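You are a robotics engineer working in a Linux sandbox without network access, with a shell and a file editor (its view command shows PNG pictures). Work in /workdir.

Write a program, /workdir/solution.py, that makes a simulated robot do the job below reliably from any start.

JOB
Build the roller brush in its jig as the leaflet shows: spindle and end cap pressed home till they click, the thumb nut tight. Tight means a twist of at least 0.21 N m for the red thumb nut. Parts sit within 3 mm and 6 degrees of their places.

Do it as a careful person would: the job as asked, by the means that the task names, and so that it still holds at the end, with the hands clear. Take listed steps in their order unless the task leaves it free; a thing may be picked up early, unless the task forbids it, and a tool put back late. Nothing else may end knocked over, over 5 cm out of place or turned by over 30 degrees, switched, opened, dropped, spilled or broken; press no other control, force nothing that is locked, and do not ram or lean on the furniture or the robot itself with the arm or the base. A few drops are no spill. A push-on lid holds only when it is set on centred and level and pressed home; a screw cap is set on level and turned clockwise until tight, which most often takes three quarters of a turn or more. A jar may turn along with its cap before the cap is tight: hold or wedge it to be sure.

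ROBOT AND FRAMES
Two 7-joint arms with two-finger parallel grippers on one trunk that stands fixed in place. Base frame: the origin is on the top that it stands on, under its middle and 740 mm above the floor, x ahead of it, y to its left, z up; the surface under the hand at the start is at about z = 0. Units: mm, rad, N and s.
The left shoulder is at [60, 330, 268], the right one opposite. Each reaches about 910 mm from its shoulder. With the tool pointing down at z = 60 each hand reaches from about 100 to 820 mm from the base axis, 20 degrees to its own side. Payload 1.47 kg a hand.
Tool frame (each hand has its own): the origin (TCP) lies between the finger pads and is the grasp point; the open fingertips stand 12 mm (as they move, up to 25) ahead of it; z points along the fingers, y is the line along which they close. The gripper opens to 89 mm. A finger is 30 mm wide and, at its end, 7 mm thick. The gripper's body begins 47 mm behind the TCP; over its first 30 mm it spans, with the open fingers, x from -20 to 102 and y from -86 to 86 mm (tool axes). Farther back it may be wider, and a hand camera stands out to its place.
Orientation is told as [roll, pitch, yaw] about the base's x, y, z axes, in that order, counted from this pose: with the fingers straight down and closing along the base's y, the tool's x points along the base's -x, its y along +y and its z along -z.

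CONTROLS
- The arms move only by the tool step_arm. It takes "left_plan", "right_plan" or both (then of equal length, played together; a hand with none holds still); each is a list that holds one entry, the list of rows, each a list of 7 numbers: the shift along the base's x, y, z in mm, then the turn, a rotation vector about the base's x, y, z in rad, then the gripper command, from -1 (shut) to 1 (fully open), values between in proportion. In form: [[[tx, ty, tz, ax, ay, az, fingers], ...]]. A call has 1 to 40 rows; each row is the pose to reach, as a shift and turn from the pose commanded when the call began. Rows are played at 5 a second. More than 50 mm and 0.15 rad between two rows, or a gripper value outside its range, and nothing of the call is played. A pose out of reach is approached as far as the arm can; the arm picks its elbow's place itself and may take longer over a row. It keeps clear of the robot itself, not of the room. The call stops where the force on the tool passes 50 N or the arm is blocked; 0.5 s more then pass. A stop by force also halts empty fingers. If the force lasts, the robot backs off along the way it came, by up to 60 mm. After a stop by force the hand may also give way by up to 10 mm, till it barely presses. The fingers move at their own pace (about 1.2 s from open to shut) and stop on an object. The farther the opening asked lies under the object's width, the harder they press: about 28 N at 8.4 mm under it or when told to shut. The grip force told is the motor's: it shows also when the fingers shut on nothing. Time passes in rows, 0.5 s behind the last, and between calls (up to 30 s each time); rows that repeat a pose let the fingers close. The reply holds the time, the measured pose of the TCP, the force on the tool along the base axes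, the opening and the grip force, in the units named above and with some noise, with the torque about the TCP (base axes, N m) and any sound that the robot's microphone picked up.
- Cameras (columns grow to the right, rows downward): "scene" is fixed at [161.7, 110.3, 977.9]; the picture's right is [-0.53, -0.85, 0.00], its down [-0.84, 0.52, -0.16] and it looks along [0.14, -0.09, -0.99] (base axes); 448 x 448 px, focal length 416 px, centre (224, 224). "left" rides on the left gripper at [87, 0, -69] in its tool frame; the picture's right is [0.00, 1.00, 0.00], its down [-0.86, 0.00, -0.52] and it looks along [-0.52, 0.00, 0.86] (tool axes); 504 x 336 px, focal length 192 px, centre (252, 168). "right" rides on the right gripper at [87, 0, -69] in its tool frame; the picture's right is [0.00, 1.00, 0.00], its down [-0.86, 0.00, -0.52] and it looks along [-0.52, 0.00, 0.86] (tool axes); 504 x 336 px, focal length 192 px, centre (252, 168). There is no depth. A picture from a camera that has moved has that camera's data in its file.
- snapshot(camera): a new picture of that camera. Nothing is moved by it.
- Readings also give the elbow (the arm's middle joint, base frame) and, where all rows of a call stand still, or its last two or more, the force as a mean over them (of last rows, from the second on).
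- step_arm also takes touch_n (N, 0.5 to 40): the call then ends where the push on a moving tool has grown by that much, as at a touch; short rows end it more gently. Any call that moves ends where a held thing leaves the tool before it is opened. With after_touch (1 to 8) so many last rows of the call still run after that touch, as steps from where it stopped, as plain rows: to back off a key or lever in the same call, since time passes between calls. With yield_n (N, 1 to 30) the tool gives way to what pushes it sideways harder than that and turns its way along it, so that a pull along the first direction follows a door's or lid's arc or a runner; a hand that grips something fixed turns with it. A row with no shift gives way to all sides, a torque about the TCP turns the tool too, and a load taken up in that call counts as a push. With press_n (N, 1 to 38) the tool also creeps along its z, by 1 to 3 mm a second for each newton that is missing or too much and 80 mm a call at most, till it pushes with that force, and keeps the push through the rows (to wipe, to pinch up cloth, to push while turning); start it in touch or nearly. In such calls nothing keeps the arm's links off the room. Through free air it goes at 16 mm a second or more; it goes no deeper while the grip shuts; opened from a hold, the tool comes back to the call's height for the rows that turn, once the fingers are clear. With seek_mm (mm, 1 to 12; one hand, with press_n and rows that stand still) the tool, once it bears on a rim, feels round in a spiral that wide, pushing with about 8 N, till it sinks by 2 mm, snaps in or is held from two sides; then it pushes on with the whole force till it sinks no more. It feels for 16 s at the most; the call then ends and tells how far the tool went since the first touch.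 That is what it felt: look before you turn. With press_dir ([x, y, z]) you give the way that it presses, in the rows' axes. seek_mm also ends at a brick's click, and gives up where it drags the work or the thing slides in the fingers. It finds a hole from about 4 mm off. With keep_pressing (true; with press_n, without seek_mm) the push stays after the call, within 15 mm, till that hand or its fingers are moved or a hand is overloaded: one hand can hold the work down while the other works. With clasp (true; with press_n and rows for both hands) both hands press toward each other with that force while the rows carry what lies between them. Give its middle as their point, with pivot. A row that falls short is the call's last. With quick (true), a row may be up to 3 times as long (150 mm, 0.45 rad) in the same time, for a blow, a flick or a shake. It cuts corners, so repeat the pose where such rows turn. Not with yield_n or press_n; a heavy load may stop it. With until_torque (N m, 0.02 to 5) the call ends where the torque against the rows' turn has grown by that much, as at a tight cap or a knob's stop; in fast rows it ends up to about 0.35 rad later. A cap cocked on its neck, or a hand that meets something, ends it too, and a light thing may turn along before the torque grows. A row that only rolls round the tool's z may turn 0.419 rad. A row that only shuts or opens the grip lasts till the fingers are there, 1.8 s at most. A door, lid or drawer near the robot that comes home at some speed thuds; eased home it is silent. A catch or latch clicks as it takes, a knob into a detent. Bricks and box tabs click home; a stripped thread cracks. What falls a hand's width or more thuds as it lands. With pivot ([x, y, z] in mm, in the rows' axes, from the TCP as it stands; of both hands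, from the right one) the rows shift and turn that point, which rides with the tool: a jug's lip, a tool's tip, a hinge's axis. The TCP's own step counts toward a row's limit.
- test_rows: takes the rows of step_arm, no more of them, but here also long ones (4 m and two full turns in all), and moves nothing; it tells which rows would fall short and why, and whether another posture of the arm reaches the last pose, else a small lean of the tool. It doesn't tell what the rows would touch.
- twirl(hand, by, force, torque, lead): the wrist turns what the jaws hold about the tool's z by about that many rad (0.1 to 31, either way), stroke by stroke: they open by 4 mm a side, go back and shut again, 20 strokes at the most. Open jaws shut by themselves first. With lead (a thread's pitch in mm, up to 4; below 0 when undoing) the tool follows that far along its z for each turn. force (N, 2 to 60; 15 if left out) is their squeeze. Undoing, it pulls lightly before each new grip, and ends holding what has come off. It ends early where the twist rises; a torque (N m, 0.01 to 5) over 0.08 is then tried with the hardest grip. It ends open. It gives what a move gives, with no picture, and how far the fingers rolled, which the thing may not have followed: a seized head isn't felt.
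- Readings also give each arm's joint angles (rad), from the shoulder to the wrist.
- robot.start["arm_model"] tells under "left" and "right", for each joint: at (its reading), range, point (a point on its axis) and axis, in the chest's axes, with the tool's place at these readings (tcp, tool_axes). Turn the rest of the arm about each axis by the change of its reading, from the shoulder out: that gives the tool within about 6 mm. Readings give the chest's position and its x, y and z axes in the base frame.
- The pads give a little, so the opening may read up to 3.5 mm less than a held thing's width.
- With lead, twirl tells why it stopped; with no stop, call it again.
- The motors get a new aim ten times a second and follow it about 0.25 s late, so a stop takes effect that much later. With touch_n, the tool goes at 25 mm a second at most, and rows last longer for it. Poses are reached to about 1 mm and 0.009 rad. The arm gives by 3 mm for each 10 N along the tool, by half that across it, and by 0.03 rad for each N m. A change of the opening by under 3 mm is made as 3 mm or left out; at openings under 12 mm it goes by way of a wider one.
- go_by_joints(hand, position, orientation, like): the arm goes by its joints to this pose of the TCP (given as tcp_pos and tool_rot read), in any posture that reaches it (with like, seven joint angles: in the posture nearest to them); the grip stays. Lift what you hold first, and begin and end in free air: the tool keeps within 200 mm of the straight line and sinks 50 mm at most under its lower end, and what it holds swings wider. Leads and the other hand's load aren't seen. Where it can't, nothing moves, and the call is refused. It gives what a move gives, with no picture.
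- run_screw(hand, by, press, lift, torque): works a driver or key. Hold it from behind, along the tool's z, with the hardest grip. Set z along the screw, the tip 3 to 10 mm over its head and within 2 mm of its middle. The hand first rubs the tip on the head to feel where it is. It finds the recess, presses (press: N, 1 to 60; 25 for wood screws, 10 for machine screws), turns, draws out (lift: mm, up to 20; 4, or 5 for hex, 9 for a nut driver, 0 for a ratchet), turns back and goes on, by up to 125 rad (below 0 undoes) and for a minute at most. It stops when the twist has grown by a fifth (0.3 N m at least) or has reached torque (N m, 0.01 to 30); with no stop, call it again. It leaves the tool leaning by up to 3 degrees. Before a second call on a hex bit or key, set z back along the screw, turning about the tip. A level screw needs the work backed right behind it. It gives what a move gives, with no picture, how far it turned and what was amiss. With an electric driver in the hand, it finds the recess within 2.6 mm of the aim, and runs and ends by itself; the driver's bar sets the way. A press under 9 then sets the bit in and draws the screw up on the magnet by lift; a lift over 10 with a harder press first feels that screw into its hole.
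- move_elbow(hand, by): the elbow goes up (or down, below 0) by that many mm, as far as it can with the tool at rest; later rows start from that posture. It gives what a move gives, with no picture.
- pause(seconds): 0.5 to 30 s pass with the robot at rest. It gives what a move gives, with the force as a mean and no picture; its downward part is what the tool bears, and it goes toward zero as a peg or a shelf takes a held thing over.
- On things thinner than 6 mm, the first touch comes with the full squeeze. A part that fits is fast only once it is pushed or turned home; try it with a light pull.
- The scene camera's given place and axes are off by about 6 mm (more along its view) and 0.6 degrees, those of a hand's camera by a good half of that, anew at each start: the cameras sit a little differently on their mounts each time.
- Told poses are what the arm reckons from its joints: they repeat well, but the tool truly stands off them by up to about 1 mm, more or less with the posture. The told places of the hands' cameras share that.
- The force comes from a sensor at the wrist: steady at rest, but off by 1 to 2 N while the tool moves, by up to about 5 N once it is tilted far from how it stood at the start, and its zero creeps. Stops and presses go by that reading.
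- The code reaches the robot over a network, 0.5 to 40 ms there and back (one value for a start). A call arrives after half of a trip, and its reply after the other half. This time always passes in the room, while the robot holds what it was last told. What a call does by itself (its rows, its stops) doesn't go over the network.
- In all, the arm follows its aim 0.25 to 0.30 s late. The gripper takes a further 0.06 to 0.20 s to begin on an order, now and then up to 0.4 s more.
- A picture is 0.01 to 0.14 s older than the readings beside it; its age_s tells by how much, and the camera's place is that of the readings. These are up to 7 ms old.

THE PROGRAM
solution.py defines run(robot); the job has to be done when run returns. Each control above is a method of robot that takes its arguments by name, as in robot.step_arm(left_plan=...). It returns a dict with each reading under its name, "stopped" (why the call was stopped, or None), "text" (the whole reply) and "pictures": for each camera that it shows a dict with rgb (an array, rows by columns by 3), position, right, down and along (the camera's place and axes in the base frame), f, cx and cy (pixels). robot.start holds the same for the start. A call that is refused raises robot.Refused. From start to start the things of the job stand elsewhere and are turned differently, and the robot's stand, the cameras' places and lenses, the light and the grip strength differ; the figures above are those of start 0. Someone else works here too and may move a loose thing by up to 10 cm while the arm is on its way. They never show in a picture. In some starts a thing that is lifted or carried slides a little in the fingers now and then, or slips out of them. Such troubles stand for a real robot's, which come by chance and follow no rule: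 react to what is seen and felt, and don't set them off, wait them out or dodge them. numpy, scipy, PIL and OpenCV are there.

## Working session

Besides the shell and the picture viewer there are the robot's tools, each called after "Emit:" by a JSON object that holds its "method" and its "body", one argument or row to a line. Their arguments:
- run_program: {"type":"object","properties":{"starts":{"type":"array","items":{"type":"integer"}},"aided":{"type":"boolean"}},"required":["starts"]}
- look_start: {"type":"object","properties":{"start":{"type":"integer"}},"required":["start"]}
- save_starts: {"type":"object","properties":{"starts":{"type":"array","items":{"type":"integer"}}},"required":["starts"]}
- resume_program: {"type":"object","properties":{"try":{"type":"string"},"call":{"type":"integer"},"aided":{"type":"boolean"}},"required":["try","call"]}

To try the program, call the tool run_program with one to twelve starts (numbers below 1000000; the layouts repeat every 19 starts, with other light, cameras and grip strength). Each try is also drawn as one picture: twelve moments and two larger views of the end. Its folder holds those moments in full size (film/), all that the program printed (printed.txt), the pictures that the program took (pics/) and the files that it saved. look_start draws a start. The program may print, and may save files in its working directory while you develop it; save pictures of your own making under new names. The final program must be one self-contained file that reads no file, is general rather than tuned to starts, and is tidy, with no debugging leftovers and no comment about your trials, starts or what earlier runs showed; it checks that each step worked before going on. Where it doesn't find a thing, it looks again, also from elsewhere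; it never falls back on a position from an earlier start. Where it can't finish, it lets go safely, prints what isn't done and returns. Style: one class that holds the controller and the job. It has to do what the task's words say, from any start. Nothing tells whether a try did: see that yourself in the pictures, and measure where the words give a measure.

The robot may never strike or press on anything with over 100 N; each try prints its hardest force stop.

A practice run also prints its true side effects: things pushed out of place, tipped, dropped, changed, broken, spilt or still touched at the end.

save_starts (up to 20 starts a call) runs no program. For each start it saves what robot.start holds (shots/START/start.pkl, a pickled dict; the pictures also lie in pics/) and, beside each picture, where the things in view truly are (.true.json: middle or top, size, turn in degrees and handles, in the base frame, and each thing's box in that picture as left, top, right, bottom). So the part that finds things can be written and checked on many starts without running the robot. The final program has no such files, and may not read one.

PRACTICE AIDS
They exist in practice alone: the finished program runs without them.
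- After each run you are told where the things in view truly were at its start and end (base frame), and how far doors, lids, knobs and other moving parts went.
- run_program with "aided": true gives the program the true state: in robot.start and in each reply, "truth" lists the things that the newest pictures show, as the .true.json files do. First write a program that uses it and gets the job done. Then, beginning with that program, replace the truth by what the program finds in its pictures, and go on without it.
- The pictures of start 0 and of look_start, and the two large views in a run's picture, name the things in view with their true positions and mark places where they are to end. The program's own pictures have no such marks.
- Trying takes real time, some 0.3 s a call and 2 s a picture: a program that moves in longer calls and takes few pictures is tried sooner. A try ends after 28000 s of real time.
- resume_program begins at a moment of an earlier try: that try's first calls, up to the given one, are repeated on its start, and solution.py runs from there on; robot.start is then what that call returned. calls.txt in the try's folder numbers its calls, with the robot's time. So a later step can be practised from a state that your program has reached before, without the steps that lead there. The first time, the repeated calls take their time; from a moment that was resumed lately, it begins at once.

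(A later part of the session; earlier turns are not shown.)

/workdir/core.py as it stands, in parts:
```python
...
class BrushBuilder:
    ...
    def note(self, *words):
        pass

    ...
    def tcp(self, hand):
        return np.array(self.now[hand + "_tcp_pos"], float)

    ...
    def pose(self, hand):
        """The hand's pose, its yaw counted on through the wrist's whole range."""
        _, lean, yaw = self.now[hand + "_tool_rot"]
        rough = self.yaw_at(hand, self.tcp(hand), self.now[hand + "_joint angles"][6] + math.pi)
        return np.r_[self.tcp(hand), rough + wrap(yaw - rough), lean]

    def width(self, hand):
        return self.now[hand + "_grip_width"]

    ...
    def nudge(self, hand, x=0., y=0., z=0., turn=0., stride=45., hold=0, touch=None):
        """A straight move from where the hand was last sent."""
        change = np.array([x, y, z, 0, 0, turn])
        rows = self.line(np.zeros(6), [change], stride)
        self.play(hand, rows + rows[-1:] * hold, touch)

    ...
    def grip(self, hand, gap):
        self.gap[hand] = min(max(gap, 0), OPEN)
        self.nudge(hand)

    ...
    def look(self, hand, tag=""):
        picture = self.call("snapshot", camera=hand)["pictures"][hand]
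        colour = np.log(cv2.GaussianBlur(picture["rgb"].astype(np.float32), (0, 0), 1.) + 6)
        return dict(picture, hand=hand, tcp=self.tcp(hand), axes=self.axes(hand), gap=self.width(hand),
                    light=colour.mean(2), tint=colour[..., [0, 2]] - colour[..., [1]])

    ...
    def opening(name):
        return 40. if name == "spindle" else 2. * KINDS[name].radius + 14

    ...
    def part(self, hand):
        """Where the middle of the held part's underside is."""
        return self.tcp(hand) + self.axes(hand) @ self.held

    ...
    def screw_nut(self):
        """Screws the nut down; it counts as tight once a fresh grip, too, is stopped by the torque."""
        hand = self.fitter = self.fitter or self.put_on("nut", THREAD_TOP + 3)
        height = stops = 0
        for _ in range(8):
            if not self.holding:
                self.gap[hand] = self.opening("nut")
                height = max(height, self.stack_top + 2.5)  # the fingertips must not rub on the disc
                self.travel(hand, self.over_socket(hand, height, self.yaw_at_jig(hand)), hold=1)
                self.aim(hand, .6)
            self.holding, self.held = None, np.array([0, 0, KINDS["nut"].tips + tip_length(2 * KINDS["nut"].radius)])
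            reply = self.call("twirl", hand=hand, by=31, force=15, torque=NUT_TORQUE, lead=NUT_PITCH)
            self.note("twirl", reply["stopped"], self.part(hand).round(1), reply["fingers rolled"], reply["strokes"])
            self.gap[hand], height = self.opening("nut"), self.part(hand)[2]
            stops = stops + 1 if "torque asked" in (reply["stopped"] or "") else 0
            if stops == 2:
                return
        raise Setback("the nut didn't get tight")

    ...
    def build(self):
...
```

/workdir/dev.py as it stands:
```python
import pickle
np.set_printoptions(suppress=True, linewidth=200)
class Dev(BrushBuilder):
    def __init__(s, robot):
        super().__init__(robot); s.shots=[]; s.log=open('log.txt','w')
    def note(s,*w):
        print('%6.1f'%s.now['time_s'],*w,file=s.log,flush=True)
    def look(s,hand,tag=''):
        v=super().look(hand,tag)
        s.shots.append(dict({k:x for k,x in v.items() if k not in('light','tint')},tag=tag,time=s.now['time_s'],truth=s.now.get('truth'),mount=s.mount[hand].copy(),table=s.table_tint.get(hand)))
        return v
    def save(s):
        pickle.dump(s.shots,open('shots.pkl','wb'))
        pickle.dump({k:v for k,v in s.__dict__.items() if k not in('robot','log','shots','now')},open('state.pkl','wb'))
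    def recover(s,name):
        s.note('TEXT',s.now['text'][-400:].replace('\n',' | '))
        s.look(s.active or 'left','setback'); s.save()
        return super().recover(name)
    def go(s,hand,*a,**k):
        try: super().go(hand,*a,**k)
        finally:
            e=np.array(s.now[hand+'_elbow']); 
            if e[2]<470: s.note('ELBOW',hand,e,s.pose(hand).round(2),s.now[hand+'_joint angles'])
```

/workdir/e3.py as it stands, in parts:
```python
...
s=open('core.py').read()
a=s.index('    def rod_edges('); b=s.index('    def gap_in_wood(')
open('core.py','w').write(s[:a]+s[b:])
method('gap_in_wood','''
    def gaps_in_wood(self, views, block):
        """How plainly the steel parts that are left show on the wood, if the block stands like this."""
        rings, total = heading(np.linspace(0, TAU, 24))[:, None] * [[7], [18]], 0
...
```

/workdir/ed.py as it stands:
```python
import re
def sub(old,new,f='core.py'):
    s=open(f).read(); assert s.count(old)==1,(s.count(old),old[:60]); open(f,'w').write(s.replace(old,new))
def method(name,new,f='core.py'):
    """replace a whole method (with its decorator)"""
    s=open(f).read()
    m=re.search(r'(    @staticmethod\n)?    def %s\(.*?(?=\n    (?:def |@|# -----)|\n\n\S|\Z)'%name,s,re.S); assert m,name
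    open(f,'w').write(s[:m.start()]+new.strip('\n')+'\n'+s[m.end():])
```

Emit:
{"method": "run_program", "body": {
  "starts": [155,159,162,164,167,170,154,157,161,168]
}}

```text
start 155: the program ran to its end; ended at 873 s after 472 calls; force stops 0; side effects: none; picture: runs/039_start155/film.png
truly, at the start (base frame, mm): guard disc middle [107.0, 189.0, 4.0], turned 105.0 degrees; green bristle ring middle [247.0, 484.0, 10.0], turned -125.0 degrees; brush spacer middle [220.0, 24.0, 5.0], turned 15.0 degrees; blue bristle ring middle [421.0, 303.0, 10.0], turned 52.0 degrees; brush spacer middle [438.0, 135.0, 5.0], turned -152.0 degrees; orange fin ring middle [514.0, 315.0, 10.0], turned 17.0 degrees; brush spacer middle [419.0, 193.0, 5.0], turned 153.0 degrees; blue bristle ring middle [513.0, 181.0, 10.0], turned -137.0 degrees; brush spacer middle [335.0, 315.0, 5.0], turned -166.0 degrees; green bristle ring middle [329.0, 443.0, 10.0], turned -98.0 degrees; guard disc middle [517.0, 73.0, 4.0], turned 87.0 degrees; ball bearing middle [455.0, -16.0, 40.0], turned -79.0 degrees; brush spindle middle [466.0, -75.0, 112.0], turned -79.0 degrees; red thumb nut middle [340.0, -54.0, 6.0], turned 121.0 degrees; black end cap middle [282.0, 57.0, 10.0], turned 1.0 degrees; spindle block middle [462.0, -50.0, 21.0], turned -79.0 degrees
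truly, at the end (base frame, mm): guard disc middle [360.0, 160.0, 187.0], turned 121.0 degrees; green bristle ring middle [360.0, 160.0, 173.0], turned -150.0 degrees; brush spacer middle [360.0, 160.0, 128.0], turned 51.0 degrees; blue bristle ring middle [360.0, 160.0, 83.0], turned 30.0 degrees; brush spacer middle [360.0, 160.0, 68.0], turned -142.0 degrees; orange fin ring middle [360.0, 160.0, 113.0], turned 30.0 degrees; brush spacer middle [360.0, 160.0, 158.0], turned -17.0 degrees; blue bristle ring middle [360.0, 160.0, 143.0], turned -90.0 degrees; brush spacer middle [360.0, 160.0, 98.0], turned -160.0 degrees; green bristle ring middle [360.0, 160.0, 53.0], turned -89.0 degrees; guard disc middle [360.0, 160.0, 39.0], turned -28.0 degrees; red thumb nut middle [360.0, 160.0, 197.0], turned 87.0 degrees; black end cap middle [360.0, 160.0, 215.0], turned 2.0 degrees; blue neck ring middle [255.0, -404.0, 5.0], turned -90.0 degrees; green bottle middle [420.0, -290.0, 61.0], turned -90.0 degrees; yellow bottle middle [500.0, -290.0, 61.0], turned -90.0 degrees
Setback: the fingers didn't close on the spacer.
The brush is built.

start 159: the program ran to its end; ended at 967 s after 537 calls; force stops 0; side effects: none; picture: runs/039_start159/film.png
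truly, at the start (base frame, mm): guard disc middle [347.0, 385.0, 4.0], turned -115.0 degrees; green bristle ring middle [201.0, 36.0, 10.0], turned -105.0 degrees; brush spacer middle [164.0, 281.0, 5.0], turned -104.0 degrees; blue bristle ring middle [482.0, 445.0, 10.0], turned -55.0 degrees; brush spacer middle [417.0, -13.0, 5.0], turned 45.0 degrees; orange fin ring middle [392.0, 160.0, 10.0], turned -30.0 degrees; brush spacer middle [223.0, 151.0, 5.0], turned -68.0 degrees; blue bristle ring middle [255.0, 226.0, 10.0], turned 172.0 degrees; green bristle ring middle [254.0, 309.0, 10.0], turned -109.0 degrees; guard disc middle [316.0, -10.0, 4.0], turned 116.0 degrees; ball bearing middle [409.0, -81.0, 40.0], turned -85.0 degrees; brush spindle middle [414.0, -141.0, 112.0], turned -85.0 degrees; red thumb nut middle [75.0, 3.0, 6.0], turned -176.0 degrees; black end cap middle [533.0, -158.0, 10.0], turned 54.0 degrees; roller brush leaflet middle [598.0, 114.0, 133.0], turned -88.0 degrees; spindle block middle [412.0, -116.0, 21.0], turned -85.0 degrees
truly, at the end (base frame, mm): guard disc middle [310.0, 110.0, 187.0], turned -96.0 degrees; green bristle ring middle [310.0, 110.0, 53.0], turned -89.0 degrees; brush spacer middle [310.0, 110.0, 158.0], turned 161.0 degrees; blue bristle ring middle [310.0, 110.0, 143.0], turned -30.0 degrees; brush spacer middle [310.0, 110.0, 98.0], turned 49.0 degrees; orange fin ring middle [310.0, 110.0, 113.0], turned -30.0 degrees; brush spacer middle [310.0, 110.0, 68.0], turned -62.0 degrees; blue bristle ring middle [310.0, 110.0, 83.0], turned 151.0 degrees; brush spacer middle [310.0, 110.0, 128.0], turned -176.0 degrees; green bristle ring middle [310.0, 110.0, 173.0], turned -90.0 degrees; guard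 disc middle [310.0, 110.0, 39.0], turned 113.0 degrees; red thumb nut middle [310.0, 110.0, 197.0], turned 69.0 degrees; black end cap middle [310.0, 110.0, 215.0], turned 126.0 degrees; green bottle middle [370.0, -340.0, 61.0], turned -90.0 degrees; blue bottle middle [290.0, -340.0, 61.0], turned -90.0 degrees; dip tube middle [358.0, -250.0, 71.0], turned -90.0 degrees
Setback: the disc slipped out of the fingers.
Setback: the right hand didn't get down to the nut.
Setback: the right hand didn't get down to the cap.
The brush is built.

start 162: the program ran to its end; ended at 831 s after 455 calls; force stops 0; side effects: none; picture: runs/039_start162/film.png
truly, at the start (base frame, mm): guard disc middle [425.0, 158.0, 4.0], turned -114.0 degrees; green bristle ring middle [532.0, 319.0, 10.0], turned 170.0 degrees; brush spacer middle [347.0, -120.0, 5.0], turned -153.0 degrees; blue bristle ring middle [202.0, 199.0, 10.0], turned 176.0 degrees; brush spacer middle [292.0, -87.0, 5.0], turned -85.0 degrees; orange fin ring middle [273.0, 349.0, 10.0], turned -102.0 degrees; brush spacer middle [439.0, 76.0, 5.0], turned 62.0 degrees; blue bristle ring middle [336.0, 223.0, 10.0], turned 24.0 degrees; brush spacer middle [224.0, -75.0, 5.0], turned -6.0 degrees; green bristle ring middle [289.0, 6.0, 10.0], turned 170.0 degrees; guard disc middle [284.0, 98.0, 4.0], turned 8.0 degrees; ball bearing middle [503.0, -88.0, 40.0], turned -102.0 degrees; brush spindle middle [490.0, -147.0, 112.0], turned -102.0 degrees; red thumb nut middle [160.0, 48.0, 6.0], turned 107.0 degrees; black end cap middle [329.0, -175.0, 10.0], turned 171.0 degrees; spindle block middle [496.0, -122.0, 21.0], turned -102.0 degrees
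truly, at the end (base frame, mm): guard disc middle [360.0, 10.0, 187.0], turned -115.0 degrees; green bristle ring middle [360.0, 10.0, 173.0], turned 149.0 degrees; brush spacer middle [360.0, 10.0, 128.0], turned -154.0 degrees; blue bristle ring middle [360.0, 10.0, 143.0], turned 149.0 degrees; brush spacer middle [360.0, 10.0, 98.0], turned -92.0 degrees; orange fin ring middle [360.0, 10.0, 113.0], turned -91.0 degrees; brush spacer middle [360.0, 11.0, 68.0], turned 62.0 degrees; blue bristle ring middle [360.0, 10.0, 83.0], turned 28.0 degrees; brush spacer middle [360.0, 10.0, 158.0], turned -6.0 degrees; green bristle ring middle [360.0, 11.0, 53.0], turned 149.0 degrees; guard disc middle [360.0, 10.0, 39.0], turned 10.0 degrees; red thumb nut middle [360.0, 10.0, 197.0], turned 78.0 degrees; black end cap middle [360.0, 10.0, 215.0], turned 170.0 degrees; dip tube middle [408.0, -350.0, 71.0], turned -90.0 degrees; blue bottle middle [340.0, -440.0, 61.0], turned -90.0 degrees; green bottle middle [420.0, -440.0, 61.0], turned -90.0 degrees
Setback: the right hand didn't get down to the green.
The brush is built.

start 164: the program ran to its end; ended at 763 s after 403 calls; force stops 0; side effects: none; picture: runs/039_start164/film.png
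truly, at the start (base frame, mm): guard disc middle [520.0, 240.0, 4.0], turned -173.0 degrees; green bristle ring middle [442.0, 132.0, 10.0], turned -48.0 degrees; brush spacer middle [288.0, -205.0, 5.0], turned -36.0 degrees; blue bristle ring middle [296.0, 56.0, 10.0], turned 4.0 degrees; brush spacer middle [146.0, -268.0, 5.0], turned -175.0 degrees; orange fin ring middle [246.0, 195.0, 10.0], turned 170.0 degrees; brush spacer middle [163.0, -17.0, 5.0], turned -148.0 degrees; blue bristle ring middle [251.0, -38.0, 10.0], turned 105.0 degrees; brush spacer middle [347.0, -232.0, 5.0], turned -65.0 degrees; green bristle ring middle [479.0, -65.0, 10.0], turned -1.0 degrees; guard disc middle [470.0, 33.0, 4.0], turned 59.0 degrees; ball bearing middle [470.0, -155.0, 40.0], turned -90.0 degrees; brush spindle middle [470.0, -215.0, 112.0], turned -90.0 degrees; red thumb nut middle [195.0, -194.0, 6.0], turned 26.0 degrees; black end cap middle [187.0, 52.0, 10.0], turned 99.0 degrees; dip tube middle [408.0, -350.0, 71.0], turned -90.0 degrees
truly, at the end (base frame, mm): guard disc middle [360.0, 10.0, 187.0], turned -174.0 degrees; green bristle ring middle [360.0, 10.0, 173.0], turned -31.0 degrees; blue bristle ring middle [360.0, 10.0, 83.0], turned -30.0 degrees; orange fin ring middle [360.0, 10.0, 113.0], turned 150.0 degrees; blue bristle ring middle [360.0, 10.0, 143.0], turned 89.0 degrees; green bristle ring middle [360.0, 10.0, 53.0], turned -31.0 degrees; guard disc middle [360.0, 10.0, 39.0], turned 57.0 degrees; ball bearing middle [360.0, 10.0, 206.0], turned -90.0 degrees; brush spindle middle [360.0, 10.0, 114.0], turned -90.0 degrees; red thumb nut middle [360.0, 10.0, 197.0], turned -14.0 degrees; black end cap middle [360.0, 10.0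, 215.0], turned 100.0 degrees; dip tube middle [408.0, -350.0, 71.0], turned -90.0 degrees; blue bottle middle [340.0, -440.0, 61.0], turned -90.0 degrees; green bottle middle [420.0, -440.0, 61.0], turned -90.0 degrees; dip tube middle [465.0, -350.0, 71.0], turned -90.0 degrees; small red funnel middle [255.0, -405.0, 34.0], turned -90.0 degrees
The brush is built.

start 167: the program ran to its end; ended at 833 s after 443 calls; force stops 0; side effects: none; picture: runs/039_start167/film.png
truly, at the start (base frame, mm): guard disc middle [430.0, 84.0, 4.0], turned 54.0 degrees; green bristle ring middle [367.0, -92.0, 10.0], turned 35.0 degrees; brush spacer middle [468.0, -74.0, 5.0], turned 97.0 degrees; blue bristle ring middle [188.0, 165.0, 10.0], turned -107.0 degrees; brush spacer middle [367.0, -264.0, 5.0], turned 44.0 degrees; orange fin ring middle [369.0, 262.0, 10.0], turned 5.0 degrees; brush spacer middle [320.0, -184.0, 5.0], turned 112.0 degrees; blue bristle ring middle [285.0, 116.0, 10.0], turned -92.0 degrees; brush spacer middle [205.0, -207.0, 5.0], turned -164.0 degrees; green bristle ring middle [502.0, 278.0, 10.0], turned -45.0 degrees; guard disc middle [490.0, 2.0, 4.0], turned 83.0 degrees; ball bearing middle [445.0, -200.0, 40.0], turned -80.0 degrees; brush spindle middle [455.0, -259.0, 112.0], turned -80.0 degrees; red thumb nut middle [167.0, -96.0, 6.0], turned 73.0 degrees; black end cap middle [166.0, -4.0, 10.0], turned 4.0 degrees; dip tube middle [408.0, -350.0, 71.0], turned -90.0 degrees
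truly, at the end (base frame, mm): guard disc middle [360.0, 10.0, 39.0], turned 55.0 degrees; green bristle ring middle [360.0, 10.0, 53.0], turned 30.0 degrees; brush spacer middle [360.0, 10.0, 68.0], turned 92.0 degrees; blue bristle ring middle [360.0, 10.0, 143.0], turned -90.0 degrees; brush spacer middle [360.0, 10.0, 158.0], turned 137.0 degrees; orange fin ring middle [360.0, 10.0, 113.0], turned 30.0 degrees; brush spacer middle [360.0, 10.0, 98.0], turned 130.0 degrees; blue bristle ring middle [360.0, 10.0, 83.0], turned -90.0 degrees; brush spacer middle [360.0, 10.0, 128.0], turned -154.0 degrees; green bristle ring middle [360.0, 10.0, 173.0], turned -30.0 degrees; guard disc middle [360.0, 10.0, 187.0], turned 82.0 degrees; brush spindle middle [360.0, 10.0, 114.0], turned -90.0 degrees; red thumb nut middle [360.0, 10.0, 197.0], turned 56.0 degrees; black end cap middle [360.0, 10.0, 215.0], turned -51.0 degrees; dip tube middle [408.0, -350.0, 71.0], turned -90.0 degrees; blue bottle middle [340.0, -440.0, 61.0], turned -90.0 degrees
Setback: the green slipped out of the fingers.
The brush is built.

start 170: the program ran to its end; ended at 770 s after 408 calls; force stops 0; side effects: none; picture: runs/039_start170/film.png
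truly, at the start (base frame, mm): guard disc middle [281.0, 257.0, 4.0], turned 5.0 degrees; green bristle ring middle [142.0, 238.0, 10.0], turned 172.0 degrees; brush spacer middle [231.0, 99.0, 5.0], turned 111.0 degrees; blue bristle ring middle [282.0, 475.0, 10.0], turned -100.0 degrees; brush spacer middle [143.0, 171.0, 5.0], turned -9.0 degrees; orange fin ring middle [414.0, 188.0, 10.0], turned -77.0 degrees; brush spacer middle [436.0, -24.0, 5.0], turned 50.0 degrees; blue bristle ring middle [539.0, 387.0, 10.0], turned 151.0 degrees; brush spacer middle [186.0, -132.0, 5.0], turned 52.0 degrees; green bristle ring middle [451.0, 286.0, 10.0], turned -125.0 degrees; guard disc middle [202.0, 13.0, 4.0], turned 118.0 degrees; ball bearing middle [354.0, -108.0, 40.0], turned -91.0 degrees; brush spindle middle [353.0, -168.0, 112.0], turned -91.0 degrees; red thumb nut middle [405.0, 65.0, 6.0], turned -2.0 degrees; black end cap middle [233.0, 166.0, 10.0], turned 93.0 degrees; roller brush leaflet middle [619.0, 110.0, 133.0], turned -90.0 degrees
truly, at the end (base frame, mm): guard disc middle [310.0, 110.0, 187.0], turned 4.0 degrees; green bristle ring middle [310.0, 110.0, 53.0], turned -150.0 degrees; brush spacer middle [310.0, 110.0, 68.0], turned 120.0 degrees; blue bristle ring middle [310.0, 110.0, 143.0], turned -90.0 degrees; brush spacer middle [310.0, 110.0, 98.0], turned -8.0 degrees; orange fin ring middle [310.0, 110.0, 113.0], turned -90.0 degrees; brush spacer middle [310.0, 110.0, 128.0], turned 51.0 degrees; blue bristle ring middle [310.0, 110.0, 83.0], turned 150.0 degrees; brush spacer middle [310.0, 110.0, 158.0], turned 75.0 degrees; green bristle ring middle [310.0, 110.0, 173.0], turned -150.0 degrees; guard disc middle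 [310.0, 110.0, 39.0], turned 120.0 degrees; ball bearing middle [310.0, 110.0, 206.0], turned -91.0 degrees; brush spindle middle [310.0, 110.0, 114.0], turned -90.0 degrees; red thumb nut middle [310.0, 110.0, 197.0], turned -47.0 degrees; black end cap middle [310.0, 110.0, 215.0], turned 93.0 degrees; blue bottle middle [290.0, -340.0, 61.0], turned -90.0 degrees
The brush is built.

start 154: the program ran to its end; ended at 804 s after 422 calls; force stops 0; side effects: none; picture: runs/039_start154/film.png
truly, at the start (base frame, mm): guard disc middle [263.0, 64.0, 4.0], turned -144.0 degrees; green bristle ring middle [321.0, 282.0, 10.0], turned 74.0 degrees; brush spacer middle [290.0, -90.0, 5.0], turned 62.0 degrees; blue bristle ring middle [326.0, 168.0, 10.0], turned 40.0 degrees; brush spacer middle [168.0, -21.0, 5.0], turned 152.0 degrees; orange fin ring middle [417.0, 168.0, 10.0], turned 68.0 degrees; brush spacer middle [287.0, -277.0, 5.0], turned 132.0 degrees; brush spacer middle [356.0, -123.0, 5.0], turned -136.0 degrees; green bristle ring middle [446.0, 274.0, 10.0], turned 74.0 degrees; guard disc middle [483.0, 12.0, 4.0], turned 72.0 degrees; ball bearing middle [430.0, -178.0, 40.0], turned -90.0 degrees; brush spindle middle [430.0, -238.0, 112.0], turned -90.0 degrees; red thumb nut middle [463.0, -63.0, 6.0], turned -54.0 degrees; black end cap middle [258.0, -187.0, 10.0], turned -27.0 degrees; dip tube middle [408.0, -350.0, 71.0], turned -90.0 degrees; dip tube middle [465.0, -350.0, 71.0], turned -90.0 degrees
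truly, at the end (base frame, mm): guard disc middle [360.0, 10.0, 39.0], turned -146.0 degrees; green bristle ring middle [360.0, 10.0, 53.0], turned 90.0 degrees; brush spacer middle [360.0, 10.0, 68.0], turned 67.0 degrees; blue bristle ring middle [360.0, 10.0, 83.0], turned 30.0 degrees; brush spacer middle [360.0, 10.0, 128.0], turned 88.0 degrees; orange fin ring middle [360.0, 10.0, 113.0], turned 90.0 degrees; brush spacer middle [360.0, 10.0, 158.0], turned 133.0 degrees; blue bristle ring middle [360.0, 10.0, 143.0], turned -90.0 degrees; brush spacer middle [360.0, 10.0, 98.0], turned -131.0 degrees; green bristle ring middle [360.0, 10.0, 173.0], turned 89.0 degrees; guard disc middle [360.0, 10.0, 187.0], turned 72.0 degrees; brush spindle middle [360.0, 10.0, 114.0], turned -90.0 degrees; red thumb nut middle [360.0, 10.0, 197.0], turned -71.0 degrees; black end cap middle [360.0, 10.0, 215.0], turned -26.0 degrees; dip tube middle [408.0, -350.0, 71.0], turned -90.0 degrees; blue bottle middle [340.0, -440.0, 61.0], turned -90.0 degrees
Setback: the fingers didn't close on the spacer.
The brush is built.

start 157: the program ran to its end; ended at 897 s after 473 calls; force stops 0; side effects: none; picture: runs/039_start157/film.png
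truly, at the start (base frame, mm): guard disc middle [421.0, 442.0, 4.0], turned 151.0 degrees; green bristle ring middle [304.0, 458.0, 10.0], turned -169.0 degrees; brush spacer middle [322.0, 71.0, 5.0], turned 97.0 degrees; blue bristle ring middle [99.0, 167.0, 10.0], turned 12.0 degrees; brush spacer middle [296.0, -11.0, 5.0], turned 178.0 degrees; orange fin ring middle [346.0, 188.0, 10.0], turned 22.0 degrees; brush spacer middle [342.0, 284.0, 5.0], turned -118.0 degrees; blue bristle ring middle [206.0, 256.0, 10.0], turned -122.0 degrees; brush spacer middle [118.0, -37.0, 5.0], turned 70.0 degrees; green bristle ring middle [231.0, 24.0, 10.0], turned 81.0 degrees; ball bearing middle [370.0, -5.0, 40.0], turned -90.0 degrees; brush spindle middle [370.0, -65.0, 112.0], turned -90.0 degrees; red thumb nut middle [119.0, 58.0, 6.0], turned 120.0 degrees; black end cap middle [164.0, -189.0, 10.0], turned 121.0 degrees; dip tube middle [422.0, -200.0, 71.0], turned -90.0 degrees; sprayer leaflet middle [569.0, -500.0, 133.0], turned -90.0 degrees
truly, at the end (base frame, mm): guard disc middle [260.0, 160.0, 187.0], turned 150.0 degrees; green bristle ring middle [260.0, 160.0, 173.0], turned -151.0 degrees; blue bristle ring middle [260.0, 160.0, 83.0], turned 30.0 degrees; orange fin ring middle [260.0, 160.0, 113.0], turned 30.0 degrees; blue bristle ring middle [260.0, 160.0, 143.0], turned -31.0 degrees; green bristle ring middle [260.0, 160.0, 53.0], turned 90.0 degrees; guard disc middle [260.0, 160.0, 39.0], turned -178.0 degrees; red thumb nut middle [260.0, 160.0, 197.0], turned 104.0 degrees; black end cap middle [260.0, 160.0, 215.0], turned 154.0 degrees; sprayer leaflet middle [569.0, -500.0, 133.0], turned -90.0 degrees; green bottle middle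 [320.0, -290.0, 61.0], turned -90.0 degrees; yellow bottle middle [400.0, -290.0, 61.0], turned -90.0 degrees; blue bottle middle [240.0, -290.0, 61.0], turned -90.0 degrees; dip tube middle [308.0, -200.0, 71.0], turned -90.0 degrees; dip tube middle [365.0, -200.0, 71.0], turned -90.0 degrees; blue neck ring middle [155.0, -404.0, 5.0], turned -90.0 degrees
Setback: the fingers didn't close on the disc.
The brush is built.

start 161: the program ran to its end; ended at 878 s after 462 calls; force stops 0; side effects: none; picture: runs/039_start161/film.png
truly, at the start (base frame, mm): guard disc middle [321.0, 521.0, 4.0], turned 153.0 degrees; brush spacer middle [417.0, 79.0, 5.0], turned -146.0 degrees; blue bristle ring middle [197.0, 474.0, 10.0], turned 178.0 degrees; brush spacer middle [32.0, 148.0, 5.0], turned 180.0 degrees; orange fin ring middle [340.0, 434.0, 10.0], turned 173.0 degrees; brush spacer middle [283.0, -126.0, 5.0], turned 152.0 degrees; blue bristle ring middle [342.0, 174.0, 10.0], turned -5.0 degrees; brush spacer middle [150.0, 41.0, 5.0], turned -90.0 degrees; green bristle ring middle [320.0, 276.0, 10.0], turned -150.0 degrees; guard disc middle [202.0, -85.0, 4.0], turned -159.0 degrees; ball bearing middle [370.0, -5.0, 40.0], turned -90.0 degrees; brush spindle middle [370.0, -65.0, 112.0], turned -90.0 degrees; red thumb nut middle [273.0, -24.0, 6.0], turned 134.0 degrees; black end cap middle [212.0, 25.0, 10.0], turned -180.0 degrees; dip tube middle [422.0, -200.0, 71.0], turned -90.0 degrees; sprayer leaflet middle [569.0, -500.0, 133.0], turned -90.0 degrees
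truly, at the end (base frame, mm): guard disc middle [260.0, 160.0, 187.0], turned 152.0 degrees; green bristle ring middle [260.0, 160.0, 173.0], turned -92.0 degrees; blue bristle ring middle [260.0, 160.0, 143.0], turned 148.0 degrees; orange fin ring middle [260.0, 160.0, 113.0], turned 148.0 degrees; blue bristle ring middle [260.0, 160.0, 83.0], turned -31.0 degrees; green bristle ring middle [260.0, 160.0, 53.0], turned -151.0 degrees; guard disc middle [260.0, 160.0, 39.0], turned -141.0 degrees; red thumb nut middle [260.0, 160.0, 197.0], turned 92.0 degrees; black end cap middle [260.0, 160.0, 215.0], turned -167.0 degrees; sprayer leaflet middle [569.0, -500.0, 133.0], turned -90.0 degrees; yellow bottle middle [400.0, -290.0, 61.0], turned -90.0 degrees; blue bottle middle [240.0, -290.0, 61.0], turned -90.0 degrees; dip tube middle [308.0, -200.0, 71.0], turned -90.0 degrees; dip tube middle [365.0, -200.0, 71.0], turned -90.0 degrees; blue neck ring middle [155.0, -404.0, 5.0], turned -90.0 degrees; dip tube middle [422.0, -200.0, 71.0], turned -90.0 degrees
Setback: the fingers didn't close on the spacer.
The brush is built.

start 168: the program ran to its end; ended at 1118 s after 443 calls; force stops 0; side effects: none; picture: runs/039_start168/film.png
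truly, at the start (base frame, mm): guard disc middle [484.0, 405.0, 4.0], turned -23.0 degrees; green bristle ring middle [280.0, 404.0, 10.0], turned 56.0 degrees; brush spacer middle [202.0, 363.0, 5.0], turned 52.0 degrees; blue bristle ring middle [520.0, 483.0, 10.0], turned -90.0 degrees; brush spacer middle [303.0, 312.0, 5.0], turned -108.0 degrees; orange fin ring middle [447.0, 315.0, 10.0], turned -165.0 degrees; brush spacer middle [284.0, 108.0, 5.0], turned 32.0 degrees; blue bristle ring middle [275.0, 241.0, 10.0], turned -103.0 degrees; brush spacer middle [258.0, 16.0, 5.0], turned -170.0 degrees; green bristle ring middle [465.0, 141.0, 10.0], turned -75.0 degrees; guard disc middle [368.0, 43.0, 4.0], turned 63.0 degrees; ball bearing middle [483.0, -50.0, 40.0], turned -106.0 degrees; brush spindle middle [466.0, -108.0, 112.0], turned -106.0 degrees; red thumb nut middle [184.0, -40.0, 6.0], turned -55.0 degrees; black end cap middle [368.0, -38.0, 10.0], turned 86.0 degrees; dip tube middle [465.0, -200.0, 71.0], turned -90.0 degrees
truly, at the end (base frame, mm): guard disc middle [360.0, 161.0, 187.0], turned -24.0 degrees; green bristle ring middle [360.0, 160.0, 173.0], turned 29.0 degrees; brush spacer middle [360.0, 160.0, 158.0], turned 95.0 degrees; blue bristle ring middle [360.0, 160.0, 143.0], turned -91.0 degrees; brush spacer middle [360.0, 160.0, 98.0], turned -113.0 degrees; orange fin ring middle [360.0, 160.0, 113.0], turned -151.0 degrees; brush spacer middle [360.0, 160.0, 68.0], turned 19.0 degrees; blue bristle ring middle [360.0, 160.0, 83.0], turned -90.0 degrees; brush spacer middle [360.0, 160.0, 128.0], turned -152.0 degrees; green bristle ring middle [360.0, 160.0, 53.0], turned -90.0 degrees; guard disc middle [360.0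, 160.0, 39.0], turned 49.0 degrees; ball bearing middle [360.0, 160.0, 206.0], turned -107.0 degrees; brush spindle middle [360.0, 160.0, 114.0], turned -90.0 degrees; red thumb nut middle [360.0, 160.0, 197.0], turned -105.0 degrees; black end cap middle [360.0, 160.0, 215.0], turned 86.0 degrees; blue neck ring middle [255.0, -404.0, 5.0], turned -90.0 degrees
Setback: the nut didn't get tight.
The brush is built.
```

```bash
cd /workdir; grep twirl runs/039_start168/calls.txt | tr '\n' ';'; echo; for d in runs/039_start* runs/036_start*; do echo -n "$(grep -c twirl $d/calls.txt) "; done; echo; grep -h " twirl " runs/038_start*/log.txt | cut -c8-140 | sed 's/the twist at the wrist rose to the torque asked for/TORQUE/' | head -40; ls runs/039_start168/pics | tail -32 | tr '\n' ' '
```

```text
338 565.3 s twirl;340 639.8 s twirl;342 673.5 s twirl;344 744.2 s twirl;346 770.6 s twirl;350 838.1 s twirl;354 905.1 s twirl;356 971.2 s twirl;386 1029.1 s twirl;388 1043.3 s twirl;
4 4 4 4 4 4 4 4 10 4 4 4 4 4 4 4 4 4 4 4 4 4 
twirl None [359.6 109.5 195.2] 16.406 6
twirl None [359.4 110.2 192.5] 16.406 6
twirl TORQUE [359.8 109.7 193.4] 5.62 4
twirl TORQUE [359.8 109.1 193.4] 0.017 2
twirl None [360.5 210.2 195.4] 16.232 6
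twirl None [360.7 209.2 193.2] 17.453 7
twirl TORQUE [360.7 209.8 192.6] 4.189 4
twirl TORQUE [359.3 209.6 193.6] 0.017 2
twirl None [310.2  60.4 194.4] 20.246 7
twirl None [310.   59.6 190.5] 17.279 7
twirl TORQUE [310.   60.6 193.5] 1.082 3
twirl TORQUE [310.   59.9 193.3] 0.017 2
twirl None [309.9 -39.9 195.2] 19.373 7
twirl None [309.8 -40.  191.4] 18.151 7
twirl TORQUE [310.2 -39.9 192.7] 0.349 2
twirl TORQUE [309.5 -39.7 193.6] 0.017 2
twirl None [359.8 310.3 195.8] 17.453 7
twirl None [360.3 309.7 192.7] 17.453 7
twirl TORQUE [360.3 310.2 193. ] 3.124 4
twirl TORQUE [360.1 309.8 193.4] 0.017 2
twirl None [358.9   9.8 195.2] 16.232 6
twirl None [359.9   9.6 191.2] 16.232 6
twirl TORQUE [359.1   9.3 191.9] 5.463 4
twirl TORQUE [359.3   9.3 193.3] 0.017 2
twirl None [310.1 110.7 193.7] 21.118 7
twirl TORQUE [310.  109.8 190.4] 17.174 8
twirl TORQUE [310.9 110.  193.7] 0.017 2
twirl None [260.2 159.5 194.6] 18.326 7
twirl None [260.1 160.1 191.9] 17.628 7
twirl TORQUE [260.1 160.3 193.5] 2.496 4
twirl TORQUE [260.2 160.2 193.3] 0.017 2
372_left.json 372_left.png 415_left.json 415_left.png 417_left.json 417_left.png 419_left.json 419_left.png 421_left.json 421_left.png 425_right.json 425_right.png 427_right.json 427_right.png 429_right.json 429_right.png 431_right.json 431_right.png 440_left.json 440_left.png 444_right.json 444_right.png 450_right.json 450_right.png 461_right.json 461_right.png 464_right.json 464_right.png 470_right.json 470_right.png 488_right.json 488_right.png 
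```

```bash
cd /workdir; sed -n '326,340p;386,392p' runs/039_start168/calls.txt | tr '\n' ';'; echo; ls runs/039_start168/pics | grep png | tail -22 | tr '\n' ' '; cat > t5.py <<'E'
def run(robot):
    b=Dev(robot); h='left'; b.active=h; b.gap[h]=16
    def rep(tag):
        b.look(h); t=b.now['truth']; t=t['things'] if isinstance(t,dict) else t
        print(tag,b.now['time_s'],b.tcp(h),b.width(h),b.now[h+'_ft_force'],b.now[h+'_torque'],[(x['foot_top_z'],x['yaw'],x['tilt']) for x in t if 'nut' in x['name']])
    print(robot.start['left_tcp_pos'],robot.start['right_tcp_pos'])
    rep('start'); b.save()
E
cat core.py dev.py t5.py > solution.py
```

```text
326 488.6 s step_arm;327 490.3 s step_arm;328 491.7 s step_arm;329 495.4 s step_arm;330 495.4 s snapshot;331 496.4 s step_arm;332 497.2 s step_arm;333 497.9 s step_arm;334 498.7 s step_arm;335 499.4 s step_arm;336 500.2 s step_arm;337 502.2 s step_arm;338 565.3 s twirl;339 569.3 s step_arm;340 639.8 s twirl;386 1029.1 s twirl;387 1030.8 s step_arm;388 1043.3 s twirl;389 1044.7 s step_arm;390 1044.7 s snapshot;391 1047.4 s step_arm;392 1047.5 s test_rows;
333_left.png 338_left.png 353_left.png 359_left.png 364_left.png 367_left.png 372_left.png 415_left.png 417_left.png 419_left.png 421_left.png 425_right.png 427_right.png 429_right.png 431_right.png 440_left.png 444_right.png 450_right.png 461_right.png 464_right.png 470_right.png 488_right.png 
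```

```bash
cd /workdir; cat > r3.py <<'E'
class Dev2(Dev):
    def call(s,control,**a):
        r=super().call(control,**a)
        if control=='twirl':
            h=a['hand']; keep=dict(s.now); s.note('TW',r['text'][:160],'...',[l for l in r['text'].split('\n') if 'heard' in l],s.now[h+'_ft_force'],s.now[h+'_torque'],s.width(h))
            s.look(h,'twirled'); t=s.now['truth']; t=t['things'] if isinstance(t,dict) else t
            s.note('TRUE',[(x['centre'],x['foot_top_z'],x['yaw'],x['tilt']) for x in t if 'nut' in x['name']])
        return r
def run(robot):
    b=Dev2(robot)
    try: b.build()
    finally: b.save()
E
cat core.py dev.py r3.py > solution.py
```

```text
(no output)
```

Emit:
{"method": "run_program", "body": {
  "starts": [168],
  "aided": true
}}

```text
start 168: the program ran to its end; ended at 812 s after 433 calls; force stops 0; side effects: none; picture: runs/040_start168/film.png
truly, at the start (base frame, mm): guard disc middle [484.0, 405.0, 4.0], turned -23.0 degrees; green bristle ring middle [280.0, 404.0, 10.0], turned 56.0 degrees; brush spacer middle [202.0, 363.0, 5.0], turned 52.0 degrees; blue bristle ring middle [520.0, 483.0, 10.0], turned -90.0 degrees; brush spacer middle [303.0, 312.0, 5.0], turned -108.0 degrees; orange fin ring middle [447.0, 315.0, 10.0], turned -165.0 degrees; brush spacer middle [284.0, 108.0, 5.0], turned 32.0 degrees; blue bristle ring middle [275.0, 241.0, 10.0], turned -103.0 degrees; brush spacer middle [258.0, 16.0, 5.0], turned -170.0 degrees; green bristle ring middle [465.0, 141.0, 10.0], turned -75.0 degrees; guard disc middle [368.0, 43.0, 4.0], turned 63.0 degrees; ball bearing middle [483.0, -50.0, 40.0], turned -106.0 degrees; brush spindle middle [466.0, -108.0, 112.0], turned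 -106.0 degrees; red thumb nut middle [184.0, -40.0, 6.0], turned -55.0 degrees; black end cap middle [368.0, -38.0, 10.0], turned 86.0 degrees; dip tube middle [465.0, -200.0, 71.0], turned -90.0 degrees
truly, at the end (base frame, mm): guard disc middle [360.0, 160.0, 187.0], turned -24.0 degrees; green bristle ring middle [360.0, 160.0, 173.0], turned 30.0 degrees; brush spacer middle [360.0, 160.0, 158.0], turned 83.0 degrees; blue bristle ring middle [360.0, 160.0, 143.0], turned -90.0 degrees; brush spacer middle [360.0, 160.0, 98.0], turned -103.0 degrees; orange fin ring middle [360.0, 160.0, 113.0], turned -150.0 degrees; brush spacer middle [360.0, 160.0, 68.0], turned 37.0 degrees; blue bristle ring middle [360.0, 160.0, 83.0], turned -90.0 degrees; brush spacer middle [359.0, 160.0, 128.0], turned -151.0 degrees; green bristle ring middle [360.0, 160.0, 53.0], turned -90.0 degrees; guard disc middle [360.0, 160.0, 39.0], turned 49.0 degrees; brush spindle middle [360.0, 160.0, 114.0], turned -90.0 degrees; red thumb nut middle [360.0, 160.0, 197.0], turned -95.0 degrees; black end cap middle [360.0, 160.0, 215.0], turned 84.0 degrees; blue neck ring middle [255.0, -404.0, 5.0], turned -90.0 degrees; blue bottle middle [340.0, -290.0, 61.0], turned -90.0 degrees
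Setback: the fingers didn't close on the spacer.
The brush is built.
```

```bash
cd /workdir; cat > t5.py <<'E'
def run(robot):
    b=Dev(robot); h='left'; b.active=h; b.gap[h]=42
    def rep(tag):
        r=dict(b.now); b.look(h); t=b.now['truth']; t=t['things'] if isinstance(t,dict) else t
        print(tag,r.get('stopped'),r.get('fingers rolled'),r.get('strokes'),r['time_s'],b.tcp(h),b.pose(h)[3].round(2),b.width(h),b.now[h+'_ft_force'],b.now[h+'_torque'],[(x['centre'],x['yaw'],x['tilt']) for x in t if 'nut' in x['name']])
    rep('start')
    for k in range(3):
        b.nudge(h,z=193.5+27.9-b.tcp(h)[2],hold=1)
        b.call('twirl',hand=h,by=31,force=15,torque=.3,lead=1.25); rep('tw')
    b.save()
E
cat core.py dev.py t5.py > solution.py
```

```text
(no output)
```

Emit:
{"method": "resume_program", "body": {
  "try": "039_start168",
  "call": 342,
  "aided": true
}}

```text
start 168: the program ran to its end; ended at 713 s after 10 calls; force stops 0; side effects: none; picture: runs/041_start168/film.png
truly, at the start (base frame, mm): guard disc middle [484.0, 405.0, 4.0], turned -23.0 degrees; green bristle ring middle [280.0, 404.0, 10.0], turned 56.0 degrees; brush spacer middle [202.0, 363.0, 5.0], turned 52.0 degrees; blue bristle ring middle [520.0, 483.0, 10.0], turned -90.0 degrees; brush spacer middle [303.0, 312.0, 5.0], turned -108.0 degrees; orange fin ring middle [447.0, 315.0, 10.0], turned -165.0 degrees; brush spacer middle [284.0, 108.0, 5.0], turned 32.0 degrees; blue bristle ring middle [275.0, 241.0, 10.0], turned -103.0 degrees; brush spacer middle [258.0, 16.0, 5.0], turned -170.0 degrees; green bristle ring middle [465.0, 141.0, 10.0], turned -75.0 degrees; guard disc middle [368.0, 43.0, 4.0], turned 63.0 degrees; ball bearing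 middle [483.0, -50.0, 40.0], turned -106.0 degrees; brush spindle middle [466.0, -108.0, 112.0], turned -106.0 degrees; red thumb nut middle [184.0, -40.0, 6.0], turned -55.0 degrees; black end cap middle [368.0, -38.0, 10.0], turned 86.0 degrees; dip tube middle [465.0, -200.0, 71.0], turned -90.0 degrees
truly, at the end (base frame, mm): guard disc middle [360.0, 161.0, 187.0], turned -24.0 degrees; green bristle ring middle [360.0, 160.0, 173.0], turned 29.0 degrees; brush spacer middle [360.0, 160.0, 158.0], turned 95.0 degrees; blue bristle ring middle [360.0, 160.0, 143.0], turned -91.0 degrees; brush spacer middle [360.0, 160.0, 98.0], turned -113.0 degrees; orange fin ring middle [360.0, 160.0, 113.0], turned -151.0 degrees; brush spacer middle [360.0, 160.0, 68.0], turned 19.0 degrees; blue bristle ring middle [360.0, 160.0, 83.0], turned -90.0 degrees; brush spacer middle [360.0, 160.0, 128.0], turned -152.0 degrees; green bristle ring middle [360.0, 160.0, 53.0], turned -90.0 degrees; guard disc middle [360.0, 160.0, 39.0], turned 49.0 degrees; ball bearing middle [483.0, -50.0, 40.0], turned -106.0 degrees; brush spindle middle [360.0, 160.0, 114.0], turned -90.0 degrees; red thumb nut middle [360.0, 160.0, 197.0], turned -106.0 degrees; black end cap middle [368.0, -38.0, 10.0], turned 86.0 degrees; roller brush leaflet middle [656.0, 100.0, 133.0], turned -89.0 degrees
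start the grip shut on nothing 3.822 3 673.5 [360.2 161.4 227.1] 0.66 7.0 [-0.1, -1.5, -0.1] [0.15, -0.02, 0.04] [([360.0, 160.0, 197.0], -99.0, 0)]
tw the twist at the wrist rose to the torque asked for 0.017 2 687.1 [360.5 161.2 221.3] 0.6 41.3 [-0.4, -0.7, -0.1] [0.1, -0.05, 0.01] [([360.0, 160.0, 197.0], -102.0, 0)]
tw the twist at the wrist rose to the torque asked for 0.017 2 700.3 [360.5 161.2 221.2] 0.54 41.3 [0.0, -0.6, -0.3] [0.09, 0.0, 0.01] [([360.0, 160.0, 197.0], -105.0, 0)]
tw the twist at the wrist rose to the torque asked for 0.017 2 713.2 [360.6 161.3 221. ] 0.5 41.3 [-0.1, -0.8, -0.3] [0.12, -0.02, 0.01] [([360.0, 160.0, 197.0], -106.0, 0)]
```

```bash
cd /workdir; cat > e9.py <<'E'
from ed import *
sub('''                height = max(height, self.stack_top + 2.5)  # the fingertips must not rub on the disc
''','''                height = self.stack_top + 3.5  # the fingertips follow the thread down and must not rub on the disc
''')
sub('''        height = stops = 0
''','''        stops = 0
''')
sub('''            self.gap[hand], height = self.opening("nut"), self.part(hand)[2]
''','''            self.gap[hand] = self.opening("nut")
''')
E
python3 e9.py; cat > t5.py <<'E'
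def run(robot):
    b=Dev(robot); h='left'; b.active=h; b.gap[h]=42
    def rep(tag):
        r=dict(b.now); b.look(h); t=b.now['truth']; t=t['things'] if isinstance(t,dict) else t
        print(tag,(r.get('stopped') or '')[:22],b.tcp(h)[2],np.degrees(b.pose(h)[3]).round(1),b.width(h),r[h+'_torque'][2],[x['yaw'] for x in t if 'nut' in x['name']])
    rep('start')
    for k in range(2):
        b.nudge(h,z=194.5+27.9-b.tcp(h)[2],hold=1)
        b.call('twirl',hand=h,by=31,force=15,torque=.3,lead=1.25); rep('tw')
    b.nudge(h,z=-2); b.call('pause',seconds=1); rep('open'); b.grip(h,10); b.call('pause',seconds=1); rep('shut')
    for k in range(14):
        b.nudge(h,turn=-.008,hold=3); rep('turn')
        if abs(b.now[h+'_torque'][2])>.42: break
    b.save()
E
cat core.py dev.py t5.py > solution.py
```

```text
(no output)
```

Emit:
{"method": "resume_program", "body": {
  "try": "039_start168",
  "call": 342,
  "aided": true
}}

```text
start 168: the program ran to its end; ended at 725 s after 41 calls; force stops 0; side effects: rb nut is still touched; picture: runs/042_start168/film.png
truly, at the start (base frame, mm): guard disc middle [484.0, 405.0, 4.0], turned -23.0 degrees; green bristle ring middle [280.0, 404.0, 10.0], turned 56.0 degrees; brush spacer middle [202.0, 363.0, 5.0], turned 52.0 degrees; blue bristle ring middle [520.0, 483.0, 10.0], turned -90.0 degrees; brush spacer middle [303.0, 312.0, 5.0], turned -108.0 degrees; orange fin ring middle [447.0, 315.0, 10.0], turned -165.0 degrees; brush spacer middle [284.0, 108.0, 5.0], turned 32.0 degrees; blue bristle ring middle [275.0, 241.0, 10.0], turned -103.0 degrees; brush spacer middle [258.0, 16.0, 5.0], turned -170.0 degrees; green bristle ring middle [465.0, 141.0, 10.0], turned -75.0 degrees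; guard disc middle [368.0, 43.0, 4.0], turned 63.0 degrees; ball bearing middle [483.0, -50.0, 40.0], turned -106.0 degrees; brush spindle middle [466.0, -108.0, 112.0], turned -106.0 degrees; red thumb nut middle [184.0, -40.0, 6.0], turned -55.0 degrees; black end cap middle [368.0, -38.0, 10.0], turned 86.0 degrees; dip tube middle [465.0, -200.0, 71.0], turned -90.0 degrees
truly, at the end (base frame, mm): guard disc middle [360.0, 160.0, 187.0], turned -25.0 degrees; green bristle ring middle [360.0, 160.0, 173.0], turned 28.0 degrees; brush spacer middle [360.0, 160.0, 158.0], turned 94.0 degrees; blue bristle ring middle [360.0, 160.0, 143.0], turned -92.0 degrees; brush spacer middle [360.0, 160.0, 98.0], turned -113.0 degrees; orange fin ring middle [360.0, 160.0, 113.0], turned -151.0 degrees; brush spacer middle [360.0, 160.0, 68.0], turned 19.0 degrees; blue bristle ring middle [360.0, 160.0, 83.0], turned -91.0 degrees; brush spacer middle [360.0, 160.0, 128.0], turned -153.0 degrees; green bristle ring middle [360.0, 160.0, 53.0], turned -90.0 degrees; guard disc middle [360.0, 160.0, 39.0], turned 49.0 degrees; ball bearing middle [483.0, -50.0, 40.0], turned -106.0 degrees; brush spindle middle [360.0, 160.0, 114.0], turned -90.0 degrees; red thumb nut middle [360.0, 160.0, 197.0], turned -106.0 degrees; black end cap middle [368.0, -38.0, 10.0], turned 86.0 degrees; roller brush leaflet middle [656.0, 100.0, 133.0], turned -89.0 degrees
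start the grip shut on nothi 227.1 37.7 7.0 0.04 [-99.0]
tw the twist at the wrist 222.3 34.4 41.3 0.01 [-102.0]
tw the twist at the wrist 222.2 31.6 41.3 0.01 [-104.0]
open  220.1 31.6 41.3 0.01 [-104.0]
shut  220.1 31.6 27.2 0.02 [-104.0]
turn  220.1 31.4 27.2 0.25 [-105.0]
turn  220.1 30.9 26.9 0.28 [-105.0]
turn  220.1 30.8 26.9 0.23 [-105.0]
turn  220.1 30.2 27.2 0.3 [-105.0]
turn  220.1 29.7 27.2 0.29 [-105.0]
turn  220.1 29.2 27.2 0.35 [-105.0]
turn  220.1 28.8 27.2 0.38 [-105.0]
turn  220.1 28.4 27.2 0.34 [-105.0]
turn  220.1 27.9 27.2 0.42 [-105.0]
turn  220.1 27.5 27.2 0.34 [-105.0]
turn  220.1 27.1 27.2 0.4 [-105.0]
turn  220.1 26.7 27.2 0.41 [-106.0]
turn  220.1 26.1 27.2 0.42 [-106.0]
turn  220.1 25.8 27.2 0.41 [-106.0]
```

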